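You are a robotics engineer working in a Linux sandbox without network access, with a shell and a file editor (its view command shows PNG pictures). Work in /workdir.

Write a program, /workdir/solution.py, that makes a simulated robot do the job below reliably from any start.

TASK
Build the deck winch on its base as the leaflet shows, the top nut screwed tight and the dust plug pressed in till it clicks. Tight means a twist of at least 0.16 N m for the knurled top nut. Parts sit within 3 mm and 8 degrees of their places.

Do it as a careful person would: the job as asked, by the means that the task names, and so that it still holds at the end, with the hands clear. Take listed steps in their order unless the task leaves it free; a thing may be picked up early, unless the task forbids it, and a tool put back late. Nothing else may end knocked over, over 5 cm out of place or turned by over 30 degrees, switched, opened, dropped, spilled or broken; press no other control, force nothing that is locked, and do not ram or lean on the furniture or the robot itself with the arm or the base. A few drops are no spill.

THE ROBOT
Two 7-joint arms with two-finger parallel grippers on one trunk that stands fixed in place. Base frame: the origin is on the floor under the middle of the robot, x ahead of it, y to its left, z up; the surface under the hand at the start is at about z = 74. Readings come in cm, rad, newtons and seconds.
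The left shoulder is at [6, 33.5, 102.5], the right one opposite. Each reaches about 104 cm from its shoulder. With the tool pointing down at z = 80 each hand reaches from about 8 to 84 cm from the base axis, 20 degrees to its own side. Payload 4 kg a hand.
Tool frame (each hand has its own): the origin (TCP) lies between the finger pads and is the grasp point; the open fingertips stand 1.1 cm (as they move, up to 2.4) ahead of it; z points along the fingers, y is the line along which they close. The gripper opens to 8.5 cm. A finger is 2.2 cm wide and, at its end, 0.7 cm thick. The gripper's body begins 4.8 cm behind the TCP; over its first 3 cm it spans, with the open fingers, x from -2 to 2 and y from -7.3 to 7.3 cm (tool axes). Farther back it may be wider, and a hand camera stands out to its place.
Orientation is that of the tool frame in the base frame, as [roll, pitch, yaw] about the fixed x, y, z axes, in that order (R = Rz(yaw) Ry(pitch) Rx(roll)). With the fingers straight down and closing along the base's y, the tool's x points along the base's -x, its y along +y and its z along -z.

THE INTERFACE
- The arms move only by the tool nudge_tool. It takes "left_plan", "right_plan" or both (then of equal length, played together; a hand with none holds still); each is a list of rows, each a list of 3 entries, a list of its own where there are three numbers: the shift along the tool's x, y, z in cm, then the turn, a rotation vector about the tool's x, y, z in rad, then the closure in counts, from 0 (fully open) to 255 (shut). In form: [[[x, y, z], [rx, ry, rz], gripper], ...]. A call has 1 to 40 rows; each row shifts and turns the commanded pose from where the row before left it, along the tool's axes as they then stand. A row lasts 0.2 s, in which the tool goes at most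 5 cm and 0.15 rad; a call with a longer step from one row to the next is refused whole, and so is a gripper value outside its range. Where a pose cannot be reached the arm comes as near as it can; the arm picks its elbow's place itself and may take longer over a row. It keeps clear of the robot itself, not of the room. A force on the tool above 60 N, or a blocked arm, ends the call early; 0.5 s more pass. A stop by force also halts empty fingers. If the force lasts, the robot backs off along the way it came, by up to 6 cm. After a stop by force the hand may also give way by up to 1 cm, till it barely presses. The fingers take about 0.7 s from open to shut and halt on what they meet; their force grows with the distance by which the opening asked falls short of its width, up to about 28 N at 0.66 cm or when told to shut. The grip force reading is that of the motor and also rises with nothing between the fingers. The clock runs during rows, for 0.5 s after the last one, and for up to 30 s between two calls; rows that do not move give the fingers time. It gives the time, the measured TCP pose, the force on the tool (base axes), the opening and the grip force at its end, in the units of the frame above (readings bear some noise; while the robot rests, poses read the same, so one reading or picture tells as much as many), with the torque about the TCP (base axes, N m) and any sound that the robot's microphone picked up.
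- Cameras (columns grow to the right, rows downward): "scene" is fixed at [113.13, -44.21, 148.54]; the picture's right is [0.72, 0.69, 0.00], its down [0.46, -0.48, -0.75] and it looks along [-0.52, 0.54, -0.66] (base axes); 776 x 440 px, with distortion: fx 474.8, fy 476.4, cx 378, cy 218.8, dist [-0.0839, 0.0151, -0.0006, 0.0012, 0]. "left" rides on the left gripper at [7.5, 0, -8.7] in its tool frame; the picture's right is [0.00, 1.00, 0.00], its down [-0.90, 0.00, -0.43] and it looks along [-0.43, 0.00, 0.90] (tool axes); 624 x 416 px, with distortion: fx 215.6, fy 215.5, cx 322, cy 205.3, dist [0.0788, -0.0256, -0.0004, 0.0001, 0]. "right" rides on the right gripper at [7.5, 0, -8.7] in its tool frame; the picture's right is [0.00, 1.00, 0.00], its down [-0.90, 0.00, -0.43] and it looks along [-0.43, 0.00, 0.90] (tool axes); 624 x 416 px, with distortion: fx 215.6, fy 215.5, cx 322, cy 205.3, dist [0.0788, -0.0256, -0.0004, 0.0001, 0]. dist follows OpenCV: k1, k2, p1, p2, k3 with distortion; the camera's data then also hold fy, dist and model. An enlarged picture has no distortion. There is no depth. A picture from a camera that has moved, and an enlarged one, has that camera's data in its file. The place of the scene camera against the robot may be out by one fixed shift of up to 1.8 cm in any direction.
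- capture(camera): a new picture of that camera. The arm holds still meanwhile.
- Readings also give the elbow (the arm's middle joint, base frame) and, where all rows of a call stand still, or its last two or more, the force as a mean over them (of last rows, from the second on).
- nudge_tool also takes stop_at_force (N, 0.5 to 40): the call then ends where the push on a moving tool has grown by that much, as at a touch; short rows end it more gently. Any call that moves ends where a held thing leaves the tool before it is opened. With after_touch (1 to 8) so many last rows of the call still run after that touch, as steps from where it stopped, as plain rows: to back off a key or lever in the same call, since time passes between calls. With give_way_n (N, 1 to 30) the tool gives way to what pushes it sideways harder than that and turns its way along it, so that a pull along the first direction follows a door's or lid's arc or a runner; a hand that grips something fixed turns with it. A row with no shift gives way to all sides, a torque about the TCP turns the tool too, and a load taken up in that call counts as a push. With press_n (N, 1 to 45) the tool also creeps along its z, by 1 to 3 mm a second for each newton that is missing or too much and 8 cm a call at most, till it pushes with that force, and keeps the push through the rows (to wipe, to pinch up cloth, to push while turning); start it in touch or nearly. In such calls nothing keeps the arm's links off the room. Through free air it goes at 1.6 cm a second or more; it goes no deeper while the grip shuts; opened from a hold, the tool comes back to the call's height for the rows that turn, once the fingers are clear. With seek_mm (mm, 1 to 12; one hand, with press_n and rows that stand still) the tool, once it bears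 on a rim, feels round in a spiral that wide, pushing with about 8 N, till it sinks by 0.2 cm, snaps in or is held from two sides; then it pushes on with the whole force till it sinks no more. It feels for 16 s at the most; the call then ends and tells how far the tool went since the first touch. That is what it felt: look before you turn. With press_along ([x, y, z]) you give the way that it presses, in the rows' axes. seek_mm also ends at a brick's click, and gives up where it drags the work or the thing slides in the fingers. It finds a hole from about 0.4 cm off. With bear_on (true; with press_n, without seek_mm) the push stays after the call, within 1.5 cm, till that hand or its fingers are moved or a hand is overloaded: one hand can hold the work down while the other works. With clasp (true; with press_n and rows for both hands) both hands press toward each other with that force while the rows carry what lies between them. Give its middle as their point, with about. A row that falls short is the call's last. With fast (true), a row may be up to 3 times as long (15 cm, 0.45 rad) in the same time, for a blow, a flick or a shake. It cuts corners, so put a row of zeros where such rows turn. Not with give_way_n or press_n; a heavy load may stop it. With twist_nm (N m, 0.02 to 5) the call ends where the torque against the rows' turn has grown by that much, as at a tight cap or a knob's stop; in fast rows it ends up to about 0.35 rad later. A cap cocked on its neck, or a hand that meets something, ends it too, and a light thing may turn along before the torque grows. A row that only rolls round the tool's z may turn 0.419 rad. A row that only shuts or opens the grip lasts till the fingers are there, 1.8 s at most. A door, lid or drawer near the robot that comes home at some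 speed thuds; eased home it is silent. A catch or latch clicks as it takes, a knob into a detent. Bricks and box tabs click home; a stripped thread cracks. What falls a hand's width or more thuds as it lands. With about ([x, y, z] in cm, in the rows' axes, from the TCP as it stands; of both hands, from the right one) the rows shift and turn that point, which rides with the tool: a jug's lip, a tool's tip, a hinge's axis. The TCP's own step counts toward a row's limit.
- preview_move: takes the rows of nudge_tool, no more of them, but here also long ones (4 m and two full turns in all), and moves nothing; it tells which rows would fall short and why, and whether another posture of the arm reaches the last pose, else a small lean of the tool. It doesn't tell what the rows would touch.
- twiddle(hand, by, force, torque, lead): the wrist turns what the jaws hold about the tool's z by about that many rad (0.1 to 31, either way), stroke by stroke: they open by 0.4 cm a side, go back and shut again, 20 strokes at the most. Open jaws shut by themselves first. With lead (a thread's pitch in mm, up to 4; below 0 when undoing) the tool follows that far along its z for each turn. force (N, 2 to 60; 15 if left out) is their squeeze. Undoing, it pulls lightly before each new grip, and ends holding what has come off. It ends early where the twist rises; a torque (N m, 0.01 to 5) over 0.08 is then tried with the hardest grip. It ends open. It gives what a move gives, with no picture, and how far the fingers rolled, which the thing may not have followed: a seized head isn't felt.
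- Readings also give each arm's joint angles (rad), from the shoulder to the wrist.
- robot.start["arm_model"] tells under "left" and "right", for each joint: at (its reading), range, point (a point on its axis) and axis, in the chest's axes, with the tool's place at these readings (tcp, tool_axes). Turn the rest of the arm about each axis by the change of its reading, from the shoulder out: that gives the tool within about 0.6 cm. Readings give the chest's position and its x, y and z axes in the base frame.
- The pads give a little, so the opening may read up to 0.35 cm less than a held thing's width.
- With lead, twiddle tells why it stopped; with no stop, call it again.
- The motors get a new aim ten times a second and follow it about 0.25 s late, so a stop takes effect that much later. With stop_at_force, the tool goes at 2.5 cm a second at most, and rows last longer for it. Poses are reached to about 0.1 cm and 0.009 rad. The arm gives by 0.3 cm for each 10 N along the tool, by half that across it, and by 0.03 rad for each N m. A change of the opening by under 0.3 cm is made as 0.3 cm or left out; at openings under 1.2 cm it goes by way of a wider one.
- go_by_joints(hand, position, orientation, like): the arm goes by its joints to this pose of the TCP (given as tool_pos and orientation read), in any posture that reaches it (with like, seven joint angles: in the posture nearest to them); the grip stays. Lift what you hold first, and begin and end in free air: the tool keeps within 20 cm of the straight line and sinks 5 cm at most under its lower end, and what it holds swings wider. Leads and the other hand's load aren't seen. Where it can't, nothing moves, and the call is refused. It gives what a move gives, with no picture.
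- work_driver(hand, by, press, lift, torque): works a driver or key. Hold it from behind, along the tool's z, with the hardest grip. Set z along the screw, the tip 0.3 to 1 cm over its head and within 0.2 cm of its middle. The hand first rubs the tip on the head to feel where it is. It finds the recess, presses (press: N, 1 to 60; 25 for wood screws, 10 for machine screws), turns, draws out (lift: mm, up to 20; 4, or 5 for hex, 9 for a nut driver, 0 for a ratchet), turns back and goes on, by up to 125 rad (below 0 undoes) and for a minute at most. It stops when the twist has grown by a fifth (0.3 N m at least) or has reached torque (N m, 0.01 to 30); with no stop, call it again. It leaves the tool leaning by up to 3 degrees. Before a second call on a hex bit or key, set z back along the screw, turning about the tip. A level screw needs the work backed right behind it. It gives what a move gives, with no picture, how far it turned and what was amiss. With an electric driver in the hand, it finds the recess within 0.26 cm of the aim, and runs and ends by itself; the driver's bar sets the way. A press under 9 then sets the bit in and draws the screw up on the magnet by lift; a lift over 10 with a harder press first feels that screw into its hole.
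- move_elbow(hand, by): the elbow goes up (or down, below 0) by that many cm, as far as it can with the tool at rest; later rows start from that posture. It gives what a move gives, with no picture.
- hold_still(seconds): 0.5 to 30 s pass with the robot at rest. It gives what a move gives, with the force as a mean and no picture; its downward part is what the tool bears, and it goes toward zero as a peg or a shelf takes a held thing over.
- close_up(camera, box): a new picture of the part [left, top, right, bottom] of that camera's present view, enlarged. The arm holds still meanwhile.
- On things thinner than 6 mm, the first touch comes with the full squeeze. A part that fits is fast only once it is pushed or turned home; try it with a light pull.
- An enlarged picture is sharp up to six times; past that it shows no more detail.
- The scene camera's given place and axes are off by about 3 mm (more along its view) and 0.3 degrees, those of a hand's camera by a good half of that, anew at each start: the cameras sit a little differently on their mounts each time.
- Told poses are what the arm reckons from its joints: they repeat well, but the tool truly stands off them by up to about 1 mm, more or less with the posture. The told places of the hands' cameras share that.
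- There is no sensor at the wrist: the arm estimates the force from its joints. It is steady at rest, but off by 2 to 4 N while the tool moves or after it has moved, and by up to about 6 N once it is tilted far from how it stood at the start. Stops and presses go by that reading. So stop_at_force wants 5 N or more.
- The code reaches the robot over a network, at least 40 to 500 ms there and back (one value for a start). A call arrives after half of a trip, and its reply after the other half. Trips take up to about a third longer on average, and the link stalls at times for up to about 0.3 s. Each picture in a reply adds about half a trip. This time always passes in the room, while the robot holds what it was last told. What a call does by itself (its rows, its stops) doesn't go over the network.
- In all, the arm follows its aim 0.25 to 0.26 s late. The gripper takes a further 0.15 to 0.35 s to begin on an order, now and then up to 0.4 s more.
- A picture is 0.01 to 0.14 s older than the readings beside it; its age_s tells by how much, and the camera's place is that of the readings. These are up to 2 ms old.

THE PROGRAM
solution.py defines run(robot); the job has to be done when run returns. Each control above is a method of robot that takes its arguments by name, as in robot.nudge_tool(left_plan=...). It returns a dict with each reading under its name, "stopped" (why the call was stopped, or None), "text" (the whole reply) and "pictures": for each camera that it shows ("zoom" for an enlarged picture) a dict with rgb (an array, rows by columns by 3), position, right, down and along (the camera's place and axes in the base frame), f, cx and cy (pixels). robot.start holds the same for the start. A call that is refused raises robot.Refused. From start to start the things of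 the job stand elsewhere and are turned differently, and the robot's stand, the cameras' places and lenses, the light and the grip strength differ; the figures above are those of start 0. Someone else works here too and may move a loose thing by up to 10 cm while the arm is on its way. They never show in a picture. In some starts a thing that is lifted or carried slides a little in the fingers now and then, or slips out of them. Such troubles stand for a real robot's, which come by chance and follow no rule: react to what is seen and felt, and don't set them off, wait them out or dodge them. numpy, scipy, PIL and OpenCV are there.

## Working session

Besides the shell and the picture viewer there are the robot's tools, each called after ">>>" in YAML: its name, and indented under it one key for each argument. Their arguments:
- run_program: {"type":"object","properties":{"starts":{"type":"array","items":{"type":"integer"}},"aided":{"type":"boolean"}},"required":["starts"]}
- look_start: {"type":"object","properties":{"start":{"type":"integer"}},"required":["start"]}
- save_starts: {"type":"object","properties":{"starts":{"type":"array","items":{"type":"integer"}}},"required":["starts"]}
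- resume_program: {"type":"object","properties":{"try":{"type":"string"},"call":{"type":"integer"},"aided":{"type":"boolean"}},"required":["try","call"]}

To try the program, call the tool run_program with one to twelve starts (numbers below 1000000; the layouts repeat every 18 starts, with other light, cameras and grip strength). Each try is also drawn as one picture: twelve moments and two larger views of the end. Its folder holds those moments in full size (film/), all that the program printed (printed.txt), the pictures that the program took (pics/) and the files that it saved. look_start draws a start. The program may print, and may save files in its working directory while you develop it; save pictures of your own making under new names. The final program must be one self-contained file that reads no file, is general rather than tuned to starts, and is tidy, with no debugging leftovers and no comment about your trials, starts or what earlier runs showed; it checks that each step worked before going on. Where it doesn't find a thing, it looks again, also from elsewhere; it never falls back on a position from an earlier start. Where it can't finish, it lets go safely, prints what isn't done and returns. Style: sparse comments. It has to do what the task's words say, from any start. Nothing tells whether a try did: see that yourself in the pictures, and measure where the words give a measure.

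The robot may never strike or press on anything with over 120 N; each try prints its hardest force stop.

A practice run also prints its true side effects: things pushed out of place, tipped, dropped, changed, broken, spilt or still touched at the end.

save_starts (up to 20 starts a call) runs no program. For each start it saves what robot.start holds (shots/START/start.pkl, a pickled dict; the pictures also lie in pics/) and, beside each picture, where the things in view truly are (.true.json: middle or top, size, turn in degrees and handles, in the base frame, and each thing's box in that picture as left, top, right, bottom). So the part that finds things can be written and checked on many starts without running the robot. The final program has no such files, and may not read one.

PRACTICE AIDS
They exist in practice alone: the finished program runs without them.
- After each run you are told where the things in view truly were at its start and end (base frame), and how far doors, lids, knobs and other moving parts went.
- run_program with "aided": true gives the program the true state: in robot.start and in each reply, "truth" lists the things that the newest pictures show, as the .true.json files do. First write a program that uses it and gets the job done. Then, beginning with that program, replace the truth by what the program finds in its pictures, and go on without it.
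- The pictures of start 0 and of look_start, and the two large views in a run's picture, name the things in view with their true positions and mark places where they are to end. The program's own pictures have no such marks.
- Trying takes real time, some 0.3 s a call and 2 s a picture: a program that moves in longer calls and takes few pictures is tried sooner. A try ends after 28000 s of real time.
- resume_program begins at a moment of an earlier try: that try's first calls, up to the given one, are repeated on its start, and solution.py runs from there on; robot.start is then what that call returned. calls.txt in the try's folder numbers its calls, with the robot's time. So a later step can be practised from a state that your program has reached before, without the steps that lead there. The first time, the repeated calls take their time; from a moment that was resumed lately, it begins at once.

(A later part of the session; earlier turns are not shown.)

```bash
cd /workdir && cat dev/p1_shapes.py dev/p2_vision.py
```

```text
"""Builds the deck winch as its leaflet shows. Lengths in cm, angles in rad."""
import collections
import functools
import itertools
import math

import cv2
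import numpy as np

EX, EY, EZ = np.eye(3)
ZERO = np.zeros(3)
DOWN = np.diag([-1.0, 1.0, -1.0])
DEG = math.pi / 180
SIDE = {"left": 1, "right": -1}


class Trouble(Exception):
    """A step went wrong in a way that another attempt may mend."""


class GiveUp(Exception):
    """The job cannot be finished."""


def norm(v):
    return float(np.linalg.norm(v))


def rot(vector):
    return cv2.Rodrigues(np.asarray(vector, float))[0]


def rotvec(R):
    v = np.array([R[2, 1] - R[1, 2], R[0, 2] - R[2, 0], R[1, 0] - R[0, 1]]) / 2
    return v * math.atan2(norm(v), (np.trace(R) - 1) / 2) / max(norm(v), 1e-12)


def attitude(yaw, tilt):
    """Tool axes with the jaws' line level; a positive tilt lifts the camera's side."""
    return rot(EZ * yaw) @ DOWN @ rot(EY * tilt)


def wrap(angle):
    return (angle + math.pi) % (2 * math.pi) - math.pi


class Frame:
    def __init__(self, o, R=np.eye(3)):
        self.o, self.R = np.array(o, float), R

    def __call__(self, points):
        return np.asarray(points, float) @ self.R.T + self.o

    def __matmul__(self, other):
        return Frame(self(other.o), self.R @ other.R)

    def inverse(self):
        return Frame(-self.R.T @ self.o, self.R.T)

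    def moved(self, shift, turn=ZERO):
        return Frame(self.o + shift, rot(turn) @ self.R)


def tool_frame(pose):
    """A pose is (x, y, z, yaw, tilt)."""
    return Frame(pose[:3], attitude(*pose[3:]))


def circle(x, y, z, r, gap=0.09):
    """Points on a level circle, and the tangents there."""
    a = np.linspace(0, 2 * math.pi, int(np.clip(2 * math.pi * r / gap, 24, 120)), endpoint=False)
    return (np.c_[x + r * np.cos(a), y + r * np.sin(a), z + 0 * a], np.c_[-np.sin(a), np.cos(a), 0 * a])


def line(a, b, n):
    a, b = np.array(a, float), np.array(b, float)
    return a + np.linspace(0.06, 0.94, n)[:, None] * (b - a), np.tile((b - a) / norm(b - a), (n, 1))


def joined(edges):
    return np.concatenate([e[0] for e in edges]), np.concatenate([e[1] for e in edges])


class Turned:
    """A turned shape: its outline as (radius, height) and the rims that show as edges."""
    RES = 0.02

    def __init__(self, outline, rims, extra=()):
        self.outline = np.array(outline, float)
        self.radius, self.height = self.outline.max(0)
        self.rims = joined([circle(0, 0, z, r) for r, z in rims] + list(extra))
        body = np.zeros((int(self.height / self.RES) + 8, int(self.radius / self.RES) + 8), np.uint8)
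        both = np.where(self.outline[:, :1] == 0, self.outline - [1, 0], self.outline)
        cv2.fillPoly(body, [np.round(both / self.RES + [0, 3]).astype(np.int32)], 1)
        self.body = cv2.erode(body, np.ones((5, 5), np.uint8))
        skin = [np.linspace(a, b, int(norm(b - a) / 0.15) + 2) for a, b in zip(self.outline, np.roll(self.outline, 1, 0))]
        self.cloud = np.concatenate([circle(0, 0, z, r, 0.15)[0] for r, z in np.concatenate(skin)])

    def hides(self, points, eye):
        rays, size = eye - points, math.hypot(2 * self.radius, self.height)
        rays /= np.linalg.norm(rays, axis=1, keepdims=True)
        nearest = np.maximum(((EZ * self.height / 2 - points) * rays).sum(1) - size / 2, 0)
        steps = nearest[:, None] + np.linspace(0.25, 1, 60) ** 3 * size
        q = points[:, None] + rays[:, None] * steps[..., None]
        i = np.clip(q[..., 2] / self.RES + 3.5, 0, self.body.shape[0] - 1).astype(int)
        j = np.minimum(np.hypot(q[..., 0], q[..., 1]) / self.RES + 0.5, self.body.shape[1] - 1).astype(int)
        return self.body[i, j].any(1)

    def edges(self, eye):
        edges, far = [self.rims], math.hypot(eye[0], eye[1])
        for (r, z0), (r1, z1) in zip(self.outline, self.outline[1:]):
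            if r == r1 and z1 - z0 > 0.6 and 0 < r < far:
                for s in (-1, 1):
                    a = math.atan2(eye[1], eye[0]) + s * math.acos(r / far)
                    x, y = r * math.cos(a), r * math.sin(a)
                    edges.append(line((x, y, z0), (x, y, z1), int(min(z1 - z0, 3) * 7 * far / norm(eye)) + 2))
        points, tangents = joined(edges)
        seen = ~self.hides(points, eye)
        return points[seen], tangents[seen]


class Wires:
    def __init__(self, edges):
        self.all = joined(edges)

    def edges(self, eye):
        return self.all


class Group:
    """Things as one shape in a frame; those in `hiding` only hide the others."""

    def __init__(self, frame, shown, hiding=()):
        self.shown, self.hiding = ([(t.part, frame.inverse() @ t.frame) for t in some] for some in (shown, hiding))

    def edges(self, eye):
        edges = []
        for shape, frame in self.shown:
            points, tangents = shape.edges(frame.inverse()(eye))
            points, tangents = frame(points), tangents @ frame.R.T
            for other, place in self.shown + self.hiding:
                if place is not frame:
                    seen = ~other.hides(place.inverse()(points), place.inverse()(eye))
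                    points, tangents = points[seen], tangents[seen]
            edges.append((points, tangents))
        return joined(edges)


class Part(Turned):
    """spot: height, inner and outer radius of a face in the part's colour.

    grip: the width there, the lowest and highest height of that band, and where the pads had best end.
    """

    def __init__(self, name, outline, rims, colour, spot, grip, two_way=False):
        super().__init__(outline, rims or [corner for corner in outline if corner[0]])
        self.name, self.colour, self.spot, self.two_way = name, colour, spot, two_way
        self.width, *self.band, self.pad_end = grip
        if self.width / 2 > self.radius:
            self.radius = self.width / 2
            self.cloud = np.r_[self.cloud, circle(0, 0, self.band[1], self.radius)[0]]


def ring(bore, radius, height, bevel):
    half = [(bore, bevel), (bore + bevel, 0), (radius - bevel, 0), (radius, bevel)]
    return half + [(r, height - z) for r, z in half[::-1]]


PIN = Part("gear pin", [(0, 0), (0.3, 0), (0.4, 0.1), (0.4, 2.4), (0.3, 2.5), (0, 2.5)],
           None, "bare", (2.5, 0, 0.33), (0.8, 1.2, 2.4, 1.2), True)
GEAR = Part("gear", [(0.43, 0), (1.16, 0), (1.16, 1.2), (0.43, 1.2)],
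            [(0.43, 1.2), (0.43, 1.2), (1.16, 1.2), (1.4, 1.2), (0.43, 0)],
            "brass", (1.2, 0.5, 1.2), (2.8, 0.25, 1.2, 0.25), True)
WASHER = Part("thrust washer", ring(1.25, 2.2, 0.4, 0.08), None,
              "red", (0.4, 1.3, 2.15), (4.4, 0.04, 0.36, -0.3), True)
BEARING = Part("roller bearing", ring(1.25, 1.8, 1.8, 0.12), None,
               "black", (1.8, 1.3, 1.75), (3.6, 0.35, 1.7, 0.35), True)
SPACER = Part("bearing spacer", ring(1.25, 1.75, 1.2, 0.08), None,
              "white", (1.2, 1.3, 1.7), (3.5, 0.25, 1.15, 0.25), True)
SHAFT = Part("drive shaft", [(0, 0), (0.7, 0), (0.7, 5.0), (1.1, 5.0), (1.1, 6.4), (0.6, 6.4), (0.6, 5.4), (0, 5.4)],
             [(0.64, 0), (0.7, 0.06), (1.1, 5.0), (1.1, 6.34), (1.04, 6.4), (0.6, 6.4)],
             "bare", (6.4, 0.65, 1.05), (2.2, 5.2, 6.35, 5.2))
DRUM = Part("drum", [(4.8, 0), (5.3, 0), (5.3, 1.5), (5.0, 2.1), (2.5, 3.5), (2.5, 5.1), (2.9, 5.6), (2.9, 6.87),
                     (2.82, 6.95), (1.87, 6.95), (1.87, 2), (4.8, 1.5)],
            [(1.87, 6.95), (2.82, 6.95), (2.9, 6.87), (5.0, 2.1)], "bare", (2.1, 3.4, 4.8), (5.8, 5.6, 6.85, 4.5))
NUT = Part("top nut", [(1.225, 0), (2.0, 0), (2.2, 0.2), (2.2, 1.2), (2.0, 1.4), (1.225, 1.4)],
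           None, "brass", (1.4, 1.3, 2.0), (4.5, 0.25, 1.2, 0.25), True)
PLUG = Part("dust plug", [(0, 0), (0.55, 0), (0.55, 1.0), (1.25, 1.0), (1.25, 1.68), (1.13, 1.8), (0, 1.8)],
            [(1.25, 1.0), (1.25, 1.68), (1.13, 1.8), (0.55, 0)], "black", (1.8, 0, 1.2), (2.5, 1.0, 1.7, 0.7))
COUNTS = {DRUM: 1, NUT: 1, WASHER: 1, BEARING: 2, SPACER: 1, GEAR: 2, PLUG: 1, SHAFT: 1, PIN: 2}

STAND, PLATE, DISC, COLLAR, POST, PIN_CIRCLE = 0.8, 1.5, 2.7, 4.3, 10.8, 3.1
SIGNS = list(itertools.product((-1, 1), repeat=2))
BASE = Turned(
    [(0, 0), (5.5, 0), (5.5, DISC - 0.2), (5.3, DISC), (1.6, DISC), (1.6, COLLAR), (1.2, COLLAR), (1.2, POST - 0.12),
     (1.08, POST), (0, POST)], [(5.3, DISC), (1.08, POST), (0.82, POST)],
    [circle(x * a, y * b, z + 0.03, r) for x, y in SIGNS for a, b, z in ((3.6, 2.6, DISC), (5.8, 5.8, PLATE))
     for r in (0.175, 0.38)] + [circle(0, y * PIN_CIRCLE, DISC, 0.43, 0.05) for y in (-1, 1)])

# The leaflet's frame lies mid-way along its foot, with x pointing to the reader.
SHEET_HALF, SHEET_RUN, SHEET_TOP, SHEET_DEPTH = 21.0, 13.6, 26.5, 19.3
SHEET = Wires([line((0, -SHEET_HALF, 0.1), (0, SHEET_HALF, 0.1), 60),
               line((-SHEET_RUN, -SHEET_HALF, SHEET_TOP), (-SHEET_RUN, SHEET_HALF, SHEET_TOP), 20)]
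              + [line((0, y, 0.1), (-SHEET_RUN, y, SHEET_TOP), 40) for y in (-SHEET_HALF, SHEET_HALF)])
SHEET_BULK = np.array([(x + (-SHEET_RUN - x) * k, y, (SHEET_TOP + 1) * k) for x in (0.7, -SHEET_DEPTH - 1)
                       for k in np.linspace(0, 1, 12) for y in np.linspace(-SHEET_HALF - 1, SHEET_HALF + 1, 18)])

OPEN, SHUT = 8.53, -0.1


def tip_ahead(width):
    """How far the fingertips stand ahead of the TCP at an opening."""
    return math.sqrt(5.75 ** 2 - (3.7 - (OPEN - width) / 2) ** 2) - 3.3


def hand_boxes(width):
    """The hand as (low, high) corners in the tool frame; the pads come first."""
    h, t = width / 2, tip_ahead(width)
    finger = [(1.1, h, h + 0.7, t - 3.75, t), (0.85, h + 0.7, h + 1.4, t - 3.75, t - 0.7),
              (1.4, h + 0.1, h + 2.0, t - 5.2, t - 3.6), (1.4, h + 1.4, h + 3.2, t - 10, t - 4.1)]
    for k in (0.2, 0.5, 0.8):
        y, z = (h + 0.75) * (1 - k) + 1.32 * k, (t - 4.44) * (1 - k) - 7.75 * k
        finger.append((1.95, y - 0.75, y + 0.9, z - 0.9, z + 0.9))
    boxes = [((-x, min(s * y0, s * y1), z0), (x, max(s * y0, s * y1), z1))
             for x, y0, y1, z0, z1 in finger for s in (-1, 1)]
    boxes += [((-2, -4.4, -9), (2, 4.4, -6.1)), ((-3.2, -2, -9), (3.2, 2, -6.9)), ((-3.8, -4.3, -22), (3.8, 4.3, -8.6)),
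              ((-5.3, -1.6, -12.3), (-2.9, 1.6, -8.4)), ((3, -4.6, -16), (7.7, 4.6, -13.3)),
              ((3, -1.3, -12.5), (9.8, 1.3, -8.2))]
    return np.array(boxes, float)


def pad_edges(width):
    h, t, edges = width / 2, tip_ahead(width), []
    for s in (-1, 1):
        edges += [line((-1.1, s * h, t - 0.7), (-1.1, s * h, t - 3.7), 25),
                  line((-0.55, s * h, t), (0.55, s * h, t), 12),
                  line((0.97, s * (h + 0.1), t - 0.14), (0.97, s * (h + 0.6), t - 0.14), 25),
                  line((1.1, s * (h + 0.7), t - 0.5), (1.1, s * (h + 0.7), t - 3.7), 20),
                  line((1.1, s * (h + 0.2), t - 3.75), (1.1, s * (h + 0.7), t - 3.75), 15)]
    return Wires(edges)


# ---------------------------------------------------------------- pictures

class View:
    """A picture without distortion, with its camera's frame and the hand that it shows."""

    def __init__(self, picture, camera, tool=None, width=OPEN):
        self.camera, self.tool, self.width = camera, tool, width
        self.K = np.array([[picture["f"], 0, picture["cx"]], [0, picture.get("fy", picture["f"]), picture["cy"]],
                           [0, 0, 1.0]])
        rgb = np.asarray(picture["rgb"], np.float32)[..., :3]
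        self.valid = np.ones(rgb.shape[:2], np.float32)
        if picture.get("dist") is not None:
            dist = np.array(picture["dist"], float)
            rgb, self.valid = cv2.undistort(rgb, self.K, dist), cv2.undistort(self.valid, self.K, dist)
        self.valid = cv2.erode((self.valid > 0.99).astype(np.float32), np.ones((5, 5)), borderValue=0)
        self.rgb = cv2.GaussianBlur(rgb, (0, 0), 0.8)
        root = np.sqrt(self.rgb + 10)
        self.slopes = [cv2.Sobel(root, -1, *d, ksize=3, scale=1 / 8) for d in ((1, 0), (0, 1))]
        self.grain = float(np.median(np.linalg.norm(self.slopes[0], axis=2)[self.valid > 0]))
        self.masks = {}

    def pixels(self, points):
        q = (np.asarray(points) - self.camera.o) @ self.camera.R @ self.K.T
        return q[..., :2] / np.maximum(q[..., 2:], 0.5)

    def scale(self, point):
        """Pixels to the cm at a point."""
        return self.K[0, 0] / max(float((point - self.camera.o) @ self.camera.R[:, 2]), 0.5)

    @staticmethod
    def read(image, uv):
        flat = np.clip(uv, -9, 9999).astype(np.float32).reshape(len(uv), -1, 2)
        return cv2.remap(image, flat, None, cv2.INTER_LINEAR).reshape(uv.shape[:-1] + image.shape[2:])

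    def sees(self, points, margin=0.06):
        seen = self.read(self.valid, self.pixels(points)) > 0.99
        if self.tool is not None:
            local = self.tool.inverse()
            start, boxes = local(points)[:, None], hand_boxes(self.width)[:-2]
            ray = local(self.camera.o) - start + 1e-9
            a, b = (boxes[:, 0] - margin - start) / ray, (boxes[:, 1] + margin - start) / ray
            seen &= ~(np.maximum(np.minimum(a, b).max(2), 0) < np.minimum(np.maximum(a, b).min(2), 1)).any(1)
        return seen

    def blank(self, points):
        """Leaves out what lies behind a convex thing."""
        points = points[(points - self.camera.o) @ self.camera.R[:, 2] > 2]
        if len(points) > 2:
            cv2.fillConvexPoly(self.valid, cv2.convexHull(np.clip(self.pixels(points), -9e3, 9e3).astype(np.int32)), 0)
            self.masks = {}

    def mask(self, name):
        """Where the picture has a kind of colour, judged against the green bench top."""
        if not self.masks:
            r, g, b = np.moveaxis(self.rgb + 6, 2, 0)
            green = (g > 1.13 * r) & (g > 0.93 * b) & (self.valid > 0)
            top = np.median(self.rgb[green] + 6, 0) if green.mean() > 0.02 else np.array([100, 138, 124])
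            red, blue, light = np.log(r / g * top[1] / top[0]), np.log(b / g * top[1] / top[2]), g / top[1]
            bench = (red < 0.15) & (red > -0.25) & (abs(blue) < 0.16) & (light > 0.45) & (light < 1.6)
            free = self.valid.copy()
            for box in [] if self.tool is None else hand_boxes(self.width)[:-2] + [[-0.25], [0.25]]:
                corners = self.pixels(self.tool(list(itertools.product(*box.T))))
                cv2.fillConvexPoly(free, cv2.convexHull(np.clip(corners, -3e3, 3e3).astype(np.int32)), 0)
            kinds = {"bench": bench, "bare": ~bench & (blue > -0.08), "red": red > 0.95,
                     "black": (light < 0.62) & (blue > -0.07) & (red < 0.6) & ~bench,
                     "white": ~bench & (light > 0.9) & (blue > -0.02) & (red < 0.6),
                     "brass": (red < 0.95) & ((blue < -0.3) | (blue < -0.12) & (g > 235))}
            self.masks = {kind: found & (free > 0) for kind, found in dict(kinds, free=True).items()}
        return self.masks[name].astype(np.float32)

    def profiles(self, points, tangents, reach):
        """Normals of the model's edges, and offsets and strengths of the picture's edges along them."""
        uv = self.pixels(points)
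        along = self.pixels(points + 0.01 * tangents) - uv
        along /= np.linalg.norm(along, axis=1, keepdims=True) + 1e-12
        normal = along[:, ::-1] * [1, -1]
        offsets = np.arange(-reach - 1, reach + 2.0)
        at = uv[:, None] + normal[:, None] * offsets[:, None]
        gx, gy = (self.read(s, at) for s in self.slopes)
        across, askew = (np.linalg.norm(gx * d[:, None, :1] + gy * d[:, None, 1:], axis=2) for d in (normal, along))
        a, b, c = across[:, :-2], across[:, 1:-1], across[:, 2:]
        clear = np.maximum(b - 1.5 * askew[:, 1:-1] - self.grain, 0)
        strength = (b > a) * (b >= c) * clear / (clear + 0.06) * (self.read(self.valid, at[:, 1:-1]) > 0.99)
        return normal, offsets[1:-1] + np.clip((a - c) / (2 * (a - 2 * b + c) - 1e-9), -0.5, 0.5), strength


def shifts(*directions):
    return [(np.array(d, float), ZERO) for d in directions]


FLAT = shifts(EX, EY)
SPIN = [(ZERO, EZ * 0.2)]


def fit(views, shape, frame, moves, reach, stiffness=0.0, margin=0.06):
    """Moves a shape till its edges lie on the pictures' edges; gives its frame and the share of edges met.

    moves are (shift, turn) pairs; the first two are searched within reach, the rest only refined.
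    """
    support, total = 0.0, np.zeros(len(moves))
    for coarse in (True, False):
        rows = []
        for view in views:
            points, tangents = shape.edges(frame.inverse()(view.camera.o))
            points, tangents = frame(points), tangents @ frame.R.T
            seen = view.sees(points, margin) if len(points) else np.zeros(0, bool)
            if seen.sum() < max(12, 0.2 * len(seen)):
                continue
            points, tangents, scale = points[seen], tangents[seen], view.scale(frame.o)
            blur = max(1.2, scale * reach / 14) if coarse else 1.5
            span = int(min(scale * reach * 1.5, 150) + 3 * blur) if coarse else 6
            normal, offset, strength = view.profiles(points, tangents, span)
            gains = [((view.pixels(points + 0.01 * (v + np.cross(w, points - frame.o))) - view.pixels(points))
                      * normal).sum(1) / 0.01 for v, w in moves]
            rows.append((np.stack(gains, 1), offset, strength, blur, span))
        if not rows:
            return frame, 0.0
        step = np.zeros(len(moves))
        if coarse:
            ticks = np.linspace(-reach, reach, 29)
            grid = np.array(list(itertools.product(ticks, ticks)))
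            score = -1e-3 * (grid ** 2).sum(1)
            for gain, _, strength, blur, span in rows:
                gaps = np.arange(2 * span + 1)
                bell = np.exp(-0.5 * ((gaps[:, None] - gaps) / blur) ** 2).astype(np.float32)
                spread = np.minimum(strength @ bell, 1)
                index = np.clip(np.round(gain[:, :2] @ grid.T).astype(int) + span, 0, 2 * span)
                score = score + np.take_along_axis(spread, index, 1).sum(0)
            step[:2] = grid[score.argmax()]
        for share in (1, 1, 0.7, 0.7, 0.4, 0.4, 0.2, 0, 0):
            lhs, rhs, met = np.diag(stiffness + np.full(len(moves), 1.0)), -stiffness * (total + step), []
            for gain, offset, strength, blur, _ in rows:
                miss = offset - (gain @ step)[:, None]
                weight = strength * np.exp(-0.5 * (miss / (1 + share * (1.3 * blur - 1))) ** 2)
                pick = np.arange(len(gain)), weight.argmax(1)
                lhs += (gain.T * weight[pick]) @ gain
                rhs = rhs + (gain.T * weight[pick]) @ miss[pick]
                met.append(weight[pick])
            step += np.linalg.solve(lhs, rhs)
        total += step
        support = float(np.concatenate(met).mean())
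        frame = frame.moved(step @ np.array([m[0] for m in moves]), step @ np.array([m[1] for m in moves]))
    return frame, support
```

```bash
cd /workdir && cat dev/p3_survey.py dev/p4_plan.py
```

```text
# ---------------------------------------------------------------- finding things

CELL = 0.2


class Raster:
    """A level grid over the bench; rows run along x, columns along y."""

    def __init__(self, low, high):
        self.low = np.array(low, float)
        self.shape = tuple(int(n) for n in np.ceil((np.array(high) - self.low) / CELL))
        self.xy = self.low + CELL * np.moveaxis(np.indices(self.shape), 0, 2)

    def index(self, points):
        i, j = (np.clip((points[..., k] - self.low[k]) / CELL + 0.5, 0, self.shape[k] - 1).astype(int) for k in (0, 1))
        return i * self.shape[1] + j

    def warp(self, view, image, z):
        axes = np.stack([EY * CELL, EX * CELL, np.r_[self.low, z] - view.camera.o], 1)
        return cv2.warpPerspective(image, view.K @ view.camera.R.T @ axes, self.shape[::-1],
                                   flags=cv2.INTER_LINEAR | cv2.WARP_INVERSE_MAP)

    def share(self, views, colour, z):
        """For each cell at height z, how much of what sees it sees that colour; -1 where nothing does."""
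        hits, looks = np.zeros((2,) + self.shape, np.float32)
        for view in views:
            along = view.camera.R[:, 2]
            depth = self.xy @ along[:2] + z * along[2] - view.camera.o @ along
            weight = ((depth > 3) * np.minimum(view.K[0, 0] / np.maximum(depth, 3), 20) ** 2).astype(np.float32)
            hits += weight * self.warp(view, view.mask(colour), z)
            looks += weight * self.warp(view, view.mask("free"), z)
        return np.where(looks > 4, hits / np.maximum(looks, 4), -1)

    def peaks(self, score, floor, apart):
        score = score.copy()
        while score.max() > floor:
            i, j = np.unravel_index(score.argmax(), score.shape)
            yield self.xy[i, j], float(score[i, j])
            cv2.circle(score, (int(j), int(i)), int(apart / CELL), floor, -1)


def ring_mean(share, inner, outer):
    """The mean of a share over a ring about each cell, and how much of that ring was seen."""
    n = int(outer / CELL) + 1
    r = np.hypot(*np.mgrid[-n:n + 1, -n:n + 1]) * CELL
    kernel = (np.clip((outer - r) / CELL + 0.5, 0, 1) * np.clip((r - inner) / CELL + 0.5 + (inner == 0), 0, 1))
    kernel = (kernel / kernel.sum()).astype(np.float32)
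    total, seen = (cv2.filter2D(m.astype(np.float32), -1, kernel, borderType=cv2.BORDER_CONSTANT)
                   for m in (np.maximum(share, 0), share >= 0))
    return total / np.maximum(seen, 0.4)


def sharpest(views, point, n):
    seeing = [v for v in views if v.sees(np.array([point]))[0]]
    return sorted(seeing, key=lambda v: -v.scale(point))[:n]


def find_leaflet(views, raster, level):
    """Its foot is a straight white edge on the bench, with bare bench before it and at both its ends."""
    white, bench = (cv2.resize(np.maximum(raster.share(views, c, level + 0.3), 0), None, fx=0.25, fy=0.25,
                               interpolation=cv2.INTER_AREA) for c in ("white", "bench"))
    i, j = np.mgrid[-32:33, -32:33] * 4 * CELL
    best = 0.0, None
    for yaw in np.arange(0, 360, 3) * DEG:
        x, y = i * math.cos(yaw) + j * math.sin(yaw), abs(j * math.cos(yaw) - i * math.sin(yaw))
        inside, front = (x < 0) & (x > -2.4) & (y < SHEET_HALF), (x > 0) & (x < 2.4) & (y < SHEET_HALF)
        ends = (abs(x) < 2) & (y > SHEET_HALF) & (y < SHEET_HALF + 2.5)
        score = sum(cv2.filter2D(m, -1, (w * k / k.sum()).astype(np.float32), borderType=cv2.BORDER_CONSTANT)
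                    for m, k, w in ((white, inside, 0.6), (bench, front, 0.3), (bench, ends, 0.1)))
        if score.max() > best[0]:
            cell = np.array(np.unravel_index(score.argmax(), score.shape))
            best = float(score.max()), Frame(np.r_[raster.low + (4 * cell + 1.5) * CELL, level], rot(EZ * yaw))
    if best[0] < 0.65:
        return None
    wide = [v for v in views if v.K[0, 0] < 300]
    frame = fit(wide, SHEET, best[1], FLAT + [(ZERO, EZ * 0.05)], 1.5)[0]
    return frame


def find_base(views, raster, level):
    share = raster.share(views, "brass", level + DISC)
    score = ring_mean(share, 0, 5.3) - ring_mean(share, 5.8, 8)
    for xy, _ in raster.peaks(score, 0.4, 6):
        near = sharpest(views, np.r_[xy, level + DISC], 6)
        tries = [fit(near[:2], BASE, Frame(np.r_[xy, level], rot(EZ * yaw)), FLAT + SPIN, 0.8)
                 for yaw in np.arange(0, 180, 6) * DEG]
        frame = max(tries, key=lambda t: t[1])[0]
        frame, support = fit(near, BASE, frame, FLAT + SPIN + shifts(EZ), 0.3)
        if support > 0.3:
            return frame
    return None


def standing_parts(views, raster, part, level, allowed):
    """Places where the pictures look like that part standing at a level, as (support, frame)."""
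    z, inner, outer = part.spot
    share = raster.share(views, part.colour, level + z)
    edge = part.radius if part is DRUM else max(r for r, h in part.outline if h > z - 0.3)
    score = ring_mean(share, inner, outer) - ring_mean(share, edge + 0.25, edge + 0.9)
    found = []
    for xy, _ in itertools.islice(raster.peaks(score * allowed, 0.4, part.radius + 0.4), 20):
        frame = Frame(np.r_[xy, level])
        frame, support = fit(sharpest(views, frame.o + EZ * z, 4), part, frame, FLAT, 0.5 + 0.1 * part.radius)
        found.append((support, frame))
    return found


def other_things(views, raster, level, known):
    """Heights of all else: the most that fits the silhouettes, and flat tops for the small blocks."""
    solid, heights = ~known, np.zeros(raster.shape, np.float32)
    steps = (0.1, 0.5, 1, 1.5, 2, 3, 4, 6, 8)
    for low, high in zip(steps, steps[1:]):
        solid = solid & (raster.share(views, "bench", level + low) < 0.12)
        heights[solid] = high
    n, labels, stats, _ = cv2.connectedComponentsWithStats((heights > 0).astype(np.uint8))
    area = stats[:, cv2.CC_STAT_AREA] * CELL ** 2
    heights[area[labels] < 0.3] = 0
    for i in np.flatnonzero((area > 10) & (area < 80)):
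        middle, size, turn = cv2.minAreaRect(cv2.findNonZero((labels == i).astype(np.uint8)))
        if stats[i, cv2.CC_STAT_AREA] < 0.8 * size[0] * size[1]:
            continue
        corners = cv2.boxPoints(((0, 0), np.add(size, 1), turn))[:, ::-1] * CELL
        top = Wires([line(np.r_[a, 0], np.r_[b, 0], 20) for a, b in zip(corners, np.roll(corners, 1, 0))])
        foot = np.r_[raster.low + CELL * np.array(middle[::-1]), level]
        near, tops = sharpest(views, foot, 6), np.arange(0.8, 4.1, 0.2)
        support = [fit(near, top, Frame(foot + EZ * z), FLAT, 0.1)[1] for z in tops]
        if max(support) > 0.4:
            outline = np.round(cv2.boxPoints((middle, size, turn))).astype(np.int32)
            cv2.fillConvexPoly(heights, outline, tops[np.argmax(support)] + 0.15)
    return heights


class Thing:
    def __init__(self, part, frame):
        self.part, self.frame = part, frame

    def middle(self):
        return self.frame([0, 0, self.part.height / 2])


class Bench:
    """What stands where."""

    def __init__(self):
        self.raster = Raster((20, -66), (106, 66))
        self.level = 74.0
        self.base = self.leaflet = self.others = None
        self.loose, self.fitted, self.mirages = [], [], []

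    def within(self, frame):
        return np.moveaxis((self.raster.xy - frame.o[:2]) @ frame.R[:2, :2], 2, 0)

    def read(self, views):
        raster = self.raster
        self.leaflet = find_leaflet(views, raster, self.level) or self.leaflet
        self.base = self.base or find_base(views, raster, self.level)
        if self.base is None or self.leaflet is None:
            return False
        for view in views:
            view.blank(self.leaflet(SHEET_BULK))
        floor = np.maximum(raster.share(views, "bench", self.level + 0.1), 0)
        top = np.zeros(raster.shape, np.uint8)
        cv2.fillConvexPoly(top, cv2.convexHull(cv2.findNonZero(cv2.erode(np.uint8(floor > 0.8), np.ones((11, 11))))), 1)
        plate = abs(self.within(self.base)).max(0)
        self.loose = []
        for part, count in COUNTS.items():
            count -= sum(thing.part is part for thing in self.fitted)
            allowed = (top > 0) & (plate > 7) & (ring_mean(floor, part.radius + 0.3, part.radius + 1.5) > 0.3)
            levels = [] if not count else [0, STAND] if part is WASHER else [0]
            found = [f for z in levels for f in standing_parts(views, raster, part, self.level + z, allowed)]
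            for support, frame in sorted(found, key=lambda f: -f[0]):
                if count and support > 0.3 and self.room_for(Thing(part, frame)):
                    self.loose.append(Thing(part, frame))
                    count -= 1
        x, y = self.within(self.leaflet)
        known = (plate < 7.4) | ((x < 1.5) & (x > -SHEET_DEPTH) & (abs(y) < SHEET_HALF + 2))
        for thing in self.loose:
            if thing.frame.o[2] < self.level + STAND / 2:
                known |= np.hypot(*self.within(thing.frame)) < thing.part.radius + 0.35
        self.others = other_things(views, raster, self.level, known)
        return True

    def room_for(self, new):
        rivals = self.loose + [thing for thing in self.mirages if thing.part is new.part]
        return all(norm((new.middle() - t.middle())[:2]) > max(new.part.radius, t.part.radius) + 0.2 for t in rivals)

    def room(self, without=None, post=True):
        heights = self.others + np.float32(self.level)
        heights[abs(self.within(self.base)).max(0) < 7.05] = self.level + PLATE
        x, y = self.within(self.leaflet)
        roof = np.minimum((0.3 - x) / SHEET_RUN, (x + SHEET_DEPTH + 1) / (SHEET_DEPTH - SHEET_RUN))
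        np.maximum(heights, self.level + np.minimum(roof, 1) * SHEET_TOP * (abs(y) < SHEET_HALF + 0.3), out=heights)
        points = np.concatenate([self.base(BASE.cloud[post | (BASE.cloud[:, 2] <= COLLAR)])]
                                + [t.frame(t.part.cloud) for t in self.loose + self.fitted if t is not without])
        np.maximum.at(heights.reshape(-1), self.raster.index(points), points[:, 2])
        return Room(self, heights)


class Room:
    """The heights on the bench, widened by each of several gaps."""
    GAPS = (0.2, 0.4, 0.8, 1.4)

    def __init__(self, bench, heights):
        self.raster, self.level, self.leaflet = bench.raster, bench.level, bench.leaflet
        discs = [cv2.getStructuringElement(cv2.MORPH_ELLIPSE, (2 * round(gap / CELL) + 1,) * 2) for gap in self.GAPS]
        self.heights = np.stack([cv2.dilate(heights, disc).reshape(-1) for disc in discs])

    def clearance(self, points):
        """For each gap, how far sets of points stand over all that is near them."""
        return (points[..., 2].astype(np.float32) - self.heights.take(self.raster.index(points), 1)).min(-1)

    def off_leaflet(self, points):
        x, y, z = self.leaflet.inverse()(points).T
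        back = SHEET_DEPTH - SHEET_RUN
        faces = [(x * SHEET_TOP + z * SHEET_RUN) / math.hypot(SHEET_TOP, SHEET_RUN), z - SHEET_TOP,
                 (z * back - (x + SHEET_DEPTH) * SHEET_TOP) / math.hypot(SHEET_TOP, back)]
        return np.hypot(np.maximum(np.max(faces, 0), 0), np.maximum(abs(y) - SHEET_HALF, 0)).min()


# ---------------------------------------------------------------- planning

SLACK = 1.0
TRAVEL = 8.0
STRETCH = 71.8
YAWS = np.arange(0, 360, 15) * DEG


def hand_points(boxes, pad_gap, gap):
    """Points on the faces of the hand's boxes."""
    points = []
    for i, (low, high) in enumerate(boxes):
        step = pad_gap if i < 2 else gap if i < 14 else 1.3
        grow = 0.4 * (i >= 16)
        axes = [np.linspace(a - grow, b + grow, math.ceil((b - a + 2 * grow) / step) + 1) for a, b in zip(low, high)]
        grid = np.stack(np.meshgrid(*axes, indexing="ij"), 3)
        skin = np.ones(grid.shape[:3], bool)
        skin[1:-1, 1:-1, 1:-1] = False
        points.append(grid[skin])
    return np.concatenate(points)


@functools.lru_cache(None)
def underside(width, tilt):
    """The lowest points of a tilted hand about its TCP, as it shuts on or lets go of that width."""
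    boxes, shut = hand_boxes(width + SLACK), hand_boxes(width)
    boxes[:14, 1, 2], boxes[8:14] = shut[:14, 1, 2], shut[8:14]
    points = hand_points(boxes, 0.4, 0.7) @ attitude(0, tilt).T
    points = points[np.argsort(points[:, 2])]
    cell = np.where(points[:, 2:] < 3, 0.2, 0.7)
    return points[np.unique(np.round(points[:, :2] / cell) * cell, axis=0, return_index=True)[1]]


class Grip:
    """A way to hold a part: the tool's tilt and the TCP's offset from the foot while the part stands upright."""

    def __init__(self, part, tilt, offset, cost=0.0):
        self.part, self.tilt, self.offset, self.cost = part, tilt, np.array(offset, float), cost

    def pose(self, foot, yaw, lean=0.0):
        return np.r_[foot + rot(EZ * yaw) @ rot(EY * lean) @ self.offset, yaw, self.tilt + lean]

    def held(self):
        """The part's frame in the tool's."""
        return Frame(self.offset, attitude(0, self.tilt)).inverse()


@functools.lru_cache(None)
def grips(part):
    """The part's axis crosses the pads' front edge `aside` from its middle, at the height `end`."""
    found, (low, high) = [], part.band
    for tilt in np.array([-60, -48, -36, -24, -12, 0, 12, 24, 33, 41, 48, 60]) * DEG:
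        R = attitude(0, tilt)
        for aside, end in itertools.product((-0.7, -0.35, 0, 0.35, 0.7), part.pad_end + np.array([0, 0.2, 0.4, 0.65, 1])):
            z = np.linspace(low, high, 20)
            x = aside + (z - end) * math.sin(tilt)
            met = (z >= end - 1e-6) & (abs(x) < 0.95)
            if met.mean() > 0.3:
                cost = (4 * (1 - met.mean()) + 1.5 * abs(x[met].mean()) + (tilt / 0.7) ** 2 + end - part.pad_end)
                found.append(Grip(part, tilt, EZ * end - R @ [aside, 0, tip_ahead(part.width)], cost))
    return found


def stances(part, frame):
    """A part's place as (foot, yaws of the jaws, lean), in each way that it can be read."""
    axis = frame.R[:, 2]
    if axis[2] > 0.95:
        return [(frame.o, YAWS, 0.0)]
    if axis[2] < -0.95:
        return [(frame.o, YAWS, lean) for lean in (-math.pi, math.pi)]
    ends = [(frame.o, axis)] + [(frame.o + axis * part.height, -axis)] * part.two_way
    return [(foot, np.array([math.atan2(s * a[1], s * a[0])]), s * math.acos(a[2])) for foot, a in ends for s in (-1, 1)]


def free_poses(room, grip, places):
    """The poses of a grip at a place in which the hand touches nothing else, and what their tightness costs."""
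    poses, costs = np.zeros((0, 5)), np.zeros(0)
    for foot, yaws, lean in places:
        tilt = round(grip.tilt + lean, 2)
        if abs(tilt) > 65 * DEG:
            continue
        offset = rot(EY * lean) @ grip.offset
        x, y, z = np.r_[[offset], underside(grip.part.width, tilt) + offset].T
        c, s = np.cos(yaws)[:, None], np.sin(yaws)[:, None]
        points = np.stack([c * x - s * y, s * x + c * y, 0 * c + z], 2) + foot
        gaps = (room.clearance(points[:, 1:]) > np.array([[0.07], [0.12], [0.16], [0.16]])).sum(0)
        poses = np.r_[poses, np.c_[points[:, 0], yaws, 0 * yaws + grip.tilt + lean][gaps > 0]]
        costs = np.r_[costs, np.array([0, 3.0, 1.0, 0.3, 0])[gaps[gaps > 0]]]
    return poses, costs


class Chain:
    """An arm's kinematics."""

    def __init__(self, start, name):
        model = start["arm_model"][name]
        self.chest = Frame(start["chest position"], np.array(start["chest axes"], float).T)
        self.at, self.points = np.array(model["at"], float), np.array(model["point"], float)
        self.axes = np.array([np.array(a) / norm(a) for a in model["axis"]])
        self.tool = Frame(model["tcp"], np.array(model["tool_axes"], float).T)
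        self.low, self.high = np.array(model["range"], float).T
        self.shoulder, self.hand = self.chest(self.points[1]), norm(self.points[5] - self.tool.o)
        self.spin = -np.sign(self.axes[6] @ self.tool.R[:, 2])

    def forward(self, joints):
        R, o, points, axes = self.chest.R, self.chest.o, [], []
        for point, axis, turn in zip(self.points, self.axes, joints - self.at):
            points.append(R @ point + o)
            axes.append(R @ axis)
            R = R @ rot(axis * turn)
            o = points[-1] - R @ point
        return Frame(o, R) @ self.tool, np.array(points), np.array(axes)

    def span(self, poses):
        """The distance from shoulder to wrist that poses ask for."""
        yaw, tilt = poses[..., 3], poses[..., 4]
        back = np.stack([np.cos(yaw) * np.sin(tilt), np.sin(yaw) * np.sin(tilt), np.cos(tilt)], -1)
        return np.linalg.norm(poses[..., :3] + self.hand * back - self.shoulder, axis=-1)

    def track(self, joints, poses, room):
        """The joints after following poses; None where a joint runs out or the arm nears the leaflet."""
        if self.span(poses[1:]).max() > STRETCH:
            return None
        for pose in resample(poses, 3.0, 0.15, False):
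            goal = tool_frame(pose)
            for _ in range(2):
                tool, points, axes = self.forward(joints)
                J = np.r_[np.cross(axes, tool.o - points).T / 100, axes.T]
                miss = np.r_[(goal.o - tool.o) / 100, rotvec(goal.R @ tool.R.T)]
                joints = joints + J.T @ np.linalg.solve(J @ J.T + 1e-6 * np.eye(6), miss)
            links = np.concatenate([np.linspace(points[a], points[b], 8) for a, b in ((1, 3), (3, 5), (5, 6))])
            if (joints < self.low + 0.1).any() or (joints > self.high - 0.1).any() or room.off_leaflet(links) < 7:
                return None
        return joints


def resample(poses, step, turn, eased=True):
    """Poses along a path, its start left out, at most a step or a turn apart."""
    moves = np.diff(poses, axis=0)
    effort = np.maximum(np.linalg.norm(moves[:, :3], axis=1) / step, np.hypot(moves[:, 3], moves[:, 4]) / turn)
    done, n = np.r_[0, np.cumsum(effort + 1e-9)], math.ceil(effort.sum() + 1e-6) + 2 * eased
    pace = np.minimum(np.minimum(np.arange(n) + 1, n - np.arange(n)) / (3 if eased else 1), 1)
    return np.stack([np.interp(np.cumsum(pace) / pace.sum() * done[-1], done, column) for column in poses.T], 1)


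def raised(pose, by):
    return pose + [0, 0, by, 0, 0]


def bulk(width, grip=None):
    """Points of the hand and of what it holds, in the tool's frame."""
    points = hand_points(hand_boxes(width), 1.2, 1.6)
    return points if grip is None else np.r_[points, grip.held()(grip.part.cloud[::11])]


def safe_heights(room, points, poses):
    clouds = np.stack([tool_frame(pose)(points) for pose in poses])
    clear = np.minimum(room.clearance(clouds)[-1] - 1.0, clouds[..., 2].min(1) - room.level - TRAVEL)
    return poses[:, 2] - clear


def arch(room, points, corners):
    """Poses along a path at heights that clear all, without a dip."""
    poses = np.r_[corners[:1], resample(corners, 2.0, 0.15, False)]
    z = safe_heights(room, points, poses)
    z[[0, -1]] = np.maximum(z[[0, -1]], corners[[0, -1], 2])
    i = 0
    while i < len(z) - 1:
        k = i + 1 + np.argmax((z[i + 1:] - z[i]) / np.arange(1, len(z) - i))
        z[i:k + 1], i = np.linspace(z[i], z[k], k + 1 - i), k
    poses[:, 2] = z
    return poses


def route(chain, joints, room, points, start, goal, tries=40):
    """A way up from one pose, across and down to another, as (the poses across, the joints at the goal)."""
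    chance, ways = np.random.default_rng(0), []
    for attempt in range(tries):
        via = start + (goal - start) * np.clip(chance.uniform(-0.2, 1.2, 5), 0, 1)[[0, 0, 0, 3, 4]]
        via += chance.normal(size=5) * [6, 6, 0, 0, 0.25] * (attempt > tries / 4)
        poses = arch(room, points, np.array([start, via, goal] if attempt else [start, goal]))
        climb = poses[:, 2].max() - max(poses[0, 2], poses[-1, 2])
        if chain.span(poses).max() < STRETCH:
            ways.append((len(poses) + climb, attempt, poses))
        if attempt == tries - 1 or (attempt == 0 and climb < 7):
            for _, _, poses in sorted(ways)[:8]:
                end = chain.track(joints, np.r_[[start], poses, [goal]], room)
                if end is not None:
                    return poses, end
            ways = []
    return None


class Seat:
    """Where a part is to go: its foot when home, and how much higher it stands as it begins to enter."""

    def __init__(self, foot, entry=0.0, on_post=False, lean=0.0):
        self.foot, self.entry, self.on_post, self.lean = foot, entry, on_post, lean


Carry = collections.namedtuple("Carry", "cost arm thing grip pick seat put")


def behind_post(bench, seat, yaws):
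    """Whether the post would hide a seat beside it from the hand's camera."""
    x, y, _ = seat.foot - bench.base.o
    return (1 < math.hypot(x, y) < 5) & (np.cos(yaws - math.atan2(y, x)) > 0.75)


def carries(arms, bench, thing, seat):
    """Ways to take a thing to a seat, the best first."""
    found, room = [], bench.room(thing)
    # A ring's own width keeps the fingers off the post that it goes down.
    there = bench.room(thing, post=False) if seat.on_post else room
    for grip in grips(thing.part):
        picks, pick_costs = free_poses(room, grip, stances(thing.part, thing.frame))
        puts, put_costs = free_poses(there, grip, [(seat.foot, YAWS, seat.lean)] if len(picks) else [])
        put_costs += 8 * behind_post(bench, seat, puts[:, 3])
        for arm in arms if len(puts) else ():
            (a, a_cost), (b, b_cost) = arm.judge(picks, TRAVEL), arm.judge(puts, max(seat.entry + 1.5, 4))
            cost = ((pick_costs + a_cost + 0.15 * abs(a[:, 3] - arm.pose()[3]))[:, None] + put_costs + b_cost
                    + 0.3 * abs(a[:, 3:4] - b[:, 3]) + grip.cost + 0.3 * arm.parked)
            for i in np.argsort(cost.min(1))[:4]:
                j = cost[i].argmin()
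                if cost[i, j] < 100:
                    found.append(Carry(cost[i, j], arm, thing, grip, a[i], seat, b[j]))
    return sorted(found, key=lambda carry: carry.cost)


def best_carry(arms, bench, thing, seat):
    """The best of those ways that the arm can follow."""
    failed, room, width = [], bench.room(thing), thing.part.width
    for carry in carries(arms, bench, thing, seat):
        arm, key = carry.arm, np.r_[carry.arm.side, carry.pick[3:], carry.put[3]]
        if len(failed) < 12 and all(norm(key - other) > 0.4 for other in failed):
            there = route(arm.chain, arm.joints(), room, bulk(width + SLACK), arm.pose(), carry.pick)
            if there and route(arm.chain, there[1], room, bulk(width, carry.grip), carry.pick, carry.put):
                return carry
            failed.append(key)
    return None


def free_spots(arms, bench, thing):
    """Bare places on the bench, those first that lie well for the arms, the thing and the base."""
    raster = bench.raster
    bare = np.uint8(bench.room(thing).heights[0].reshape(raster.shape) < bench.level + 0.1)
    free = cv2.distanceTransform(bare, cv2.DIST_L2, 5) * CELL - thing.part.radius
    spans = np.sort([np.linalg.norm(raster.xy - arm.chain.shoulder[:2], axis=2) for arm in arms], 0)
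    ways = sum(np.linalg.norm(raster.xy - point[:2], axis=2) for point in (thing.frame.o, bench.base.o))
    score = 50 + np.minimum(free, 6) - 0.06 * ways - 0.3 * abs(spans[0] - 52) - 0.1 * np.maximum(spans[-1] - 68, 0)
    for xy, _ in itertools.islice(raster.peaks(score * (free > 2.5), 1, 8), 8):
        yield np.r_[xy, bench.level]


def first_carry(arms, bench, things, seat):
    """Straight to the seat if any of the things can go so; else to a spot from which it can."""
    direct = [carry for carry in (best_carry(arms, bench, thing, seat) for thing in things) if carry]
    if direct:
        return min(direct, key=lambda carry: carry.cost)
    for thing in things:
        found, place = [], thing.frame
        for spot in free_spots(arms, bench, thing):
            first = best_carry(arms, bench, thing, Seat(spot))
            thing.frame = Frame(spot)
            second = first and best_carry(arms, bench, thing, seat)
            thing.frame = place
            found += [(first.cost + second.cost, first)] if second else []
            if len(found) == 3:
                break
        if found:
            return min(found, key=lambda pair: pair[0])[1]
    return None
```

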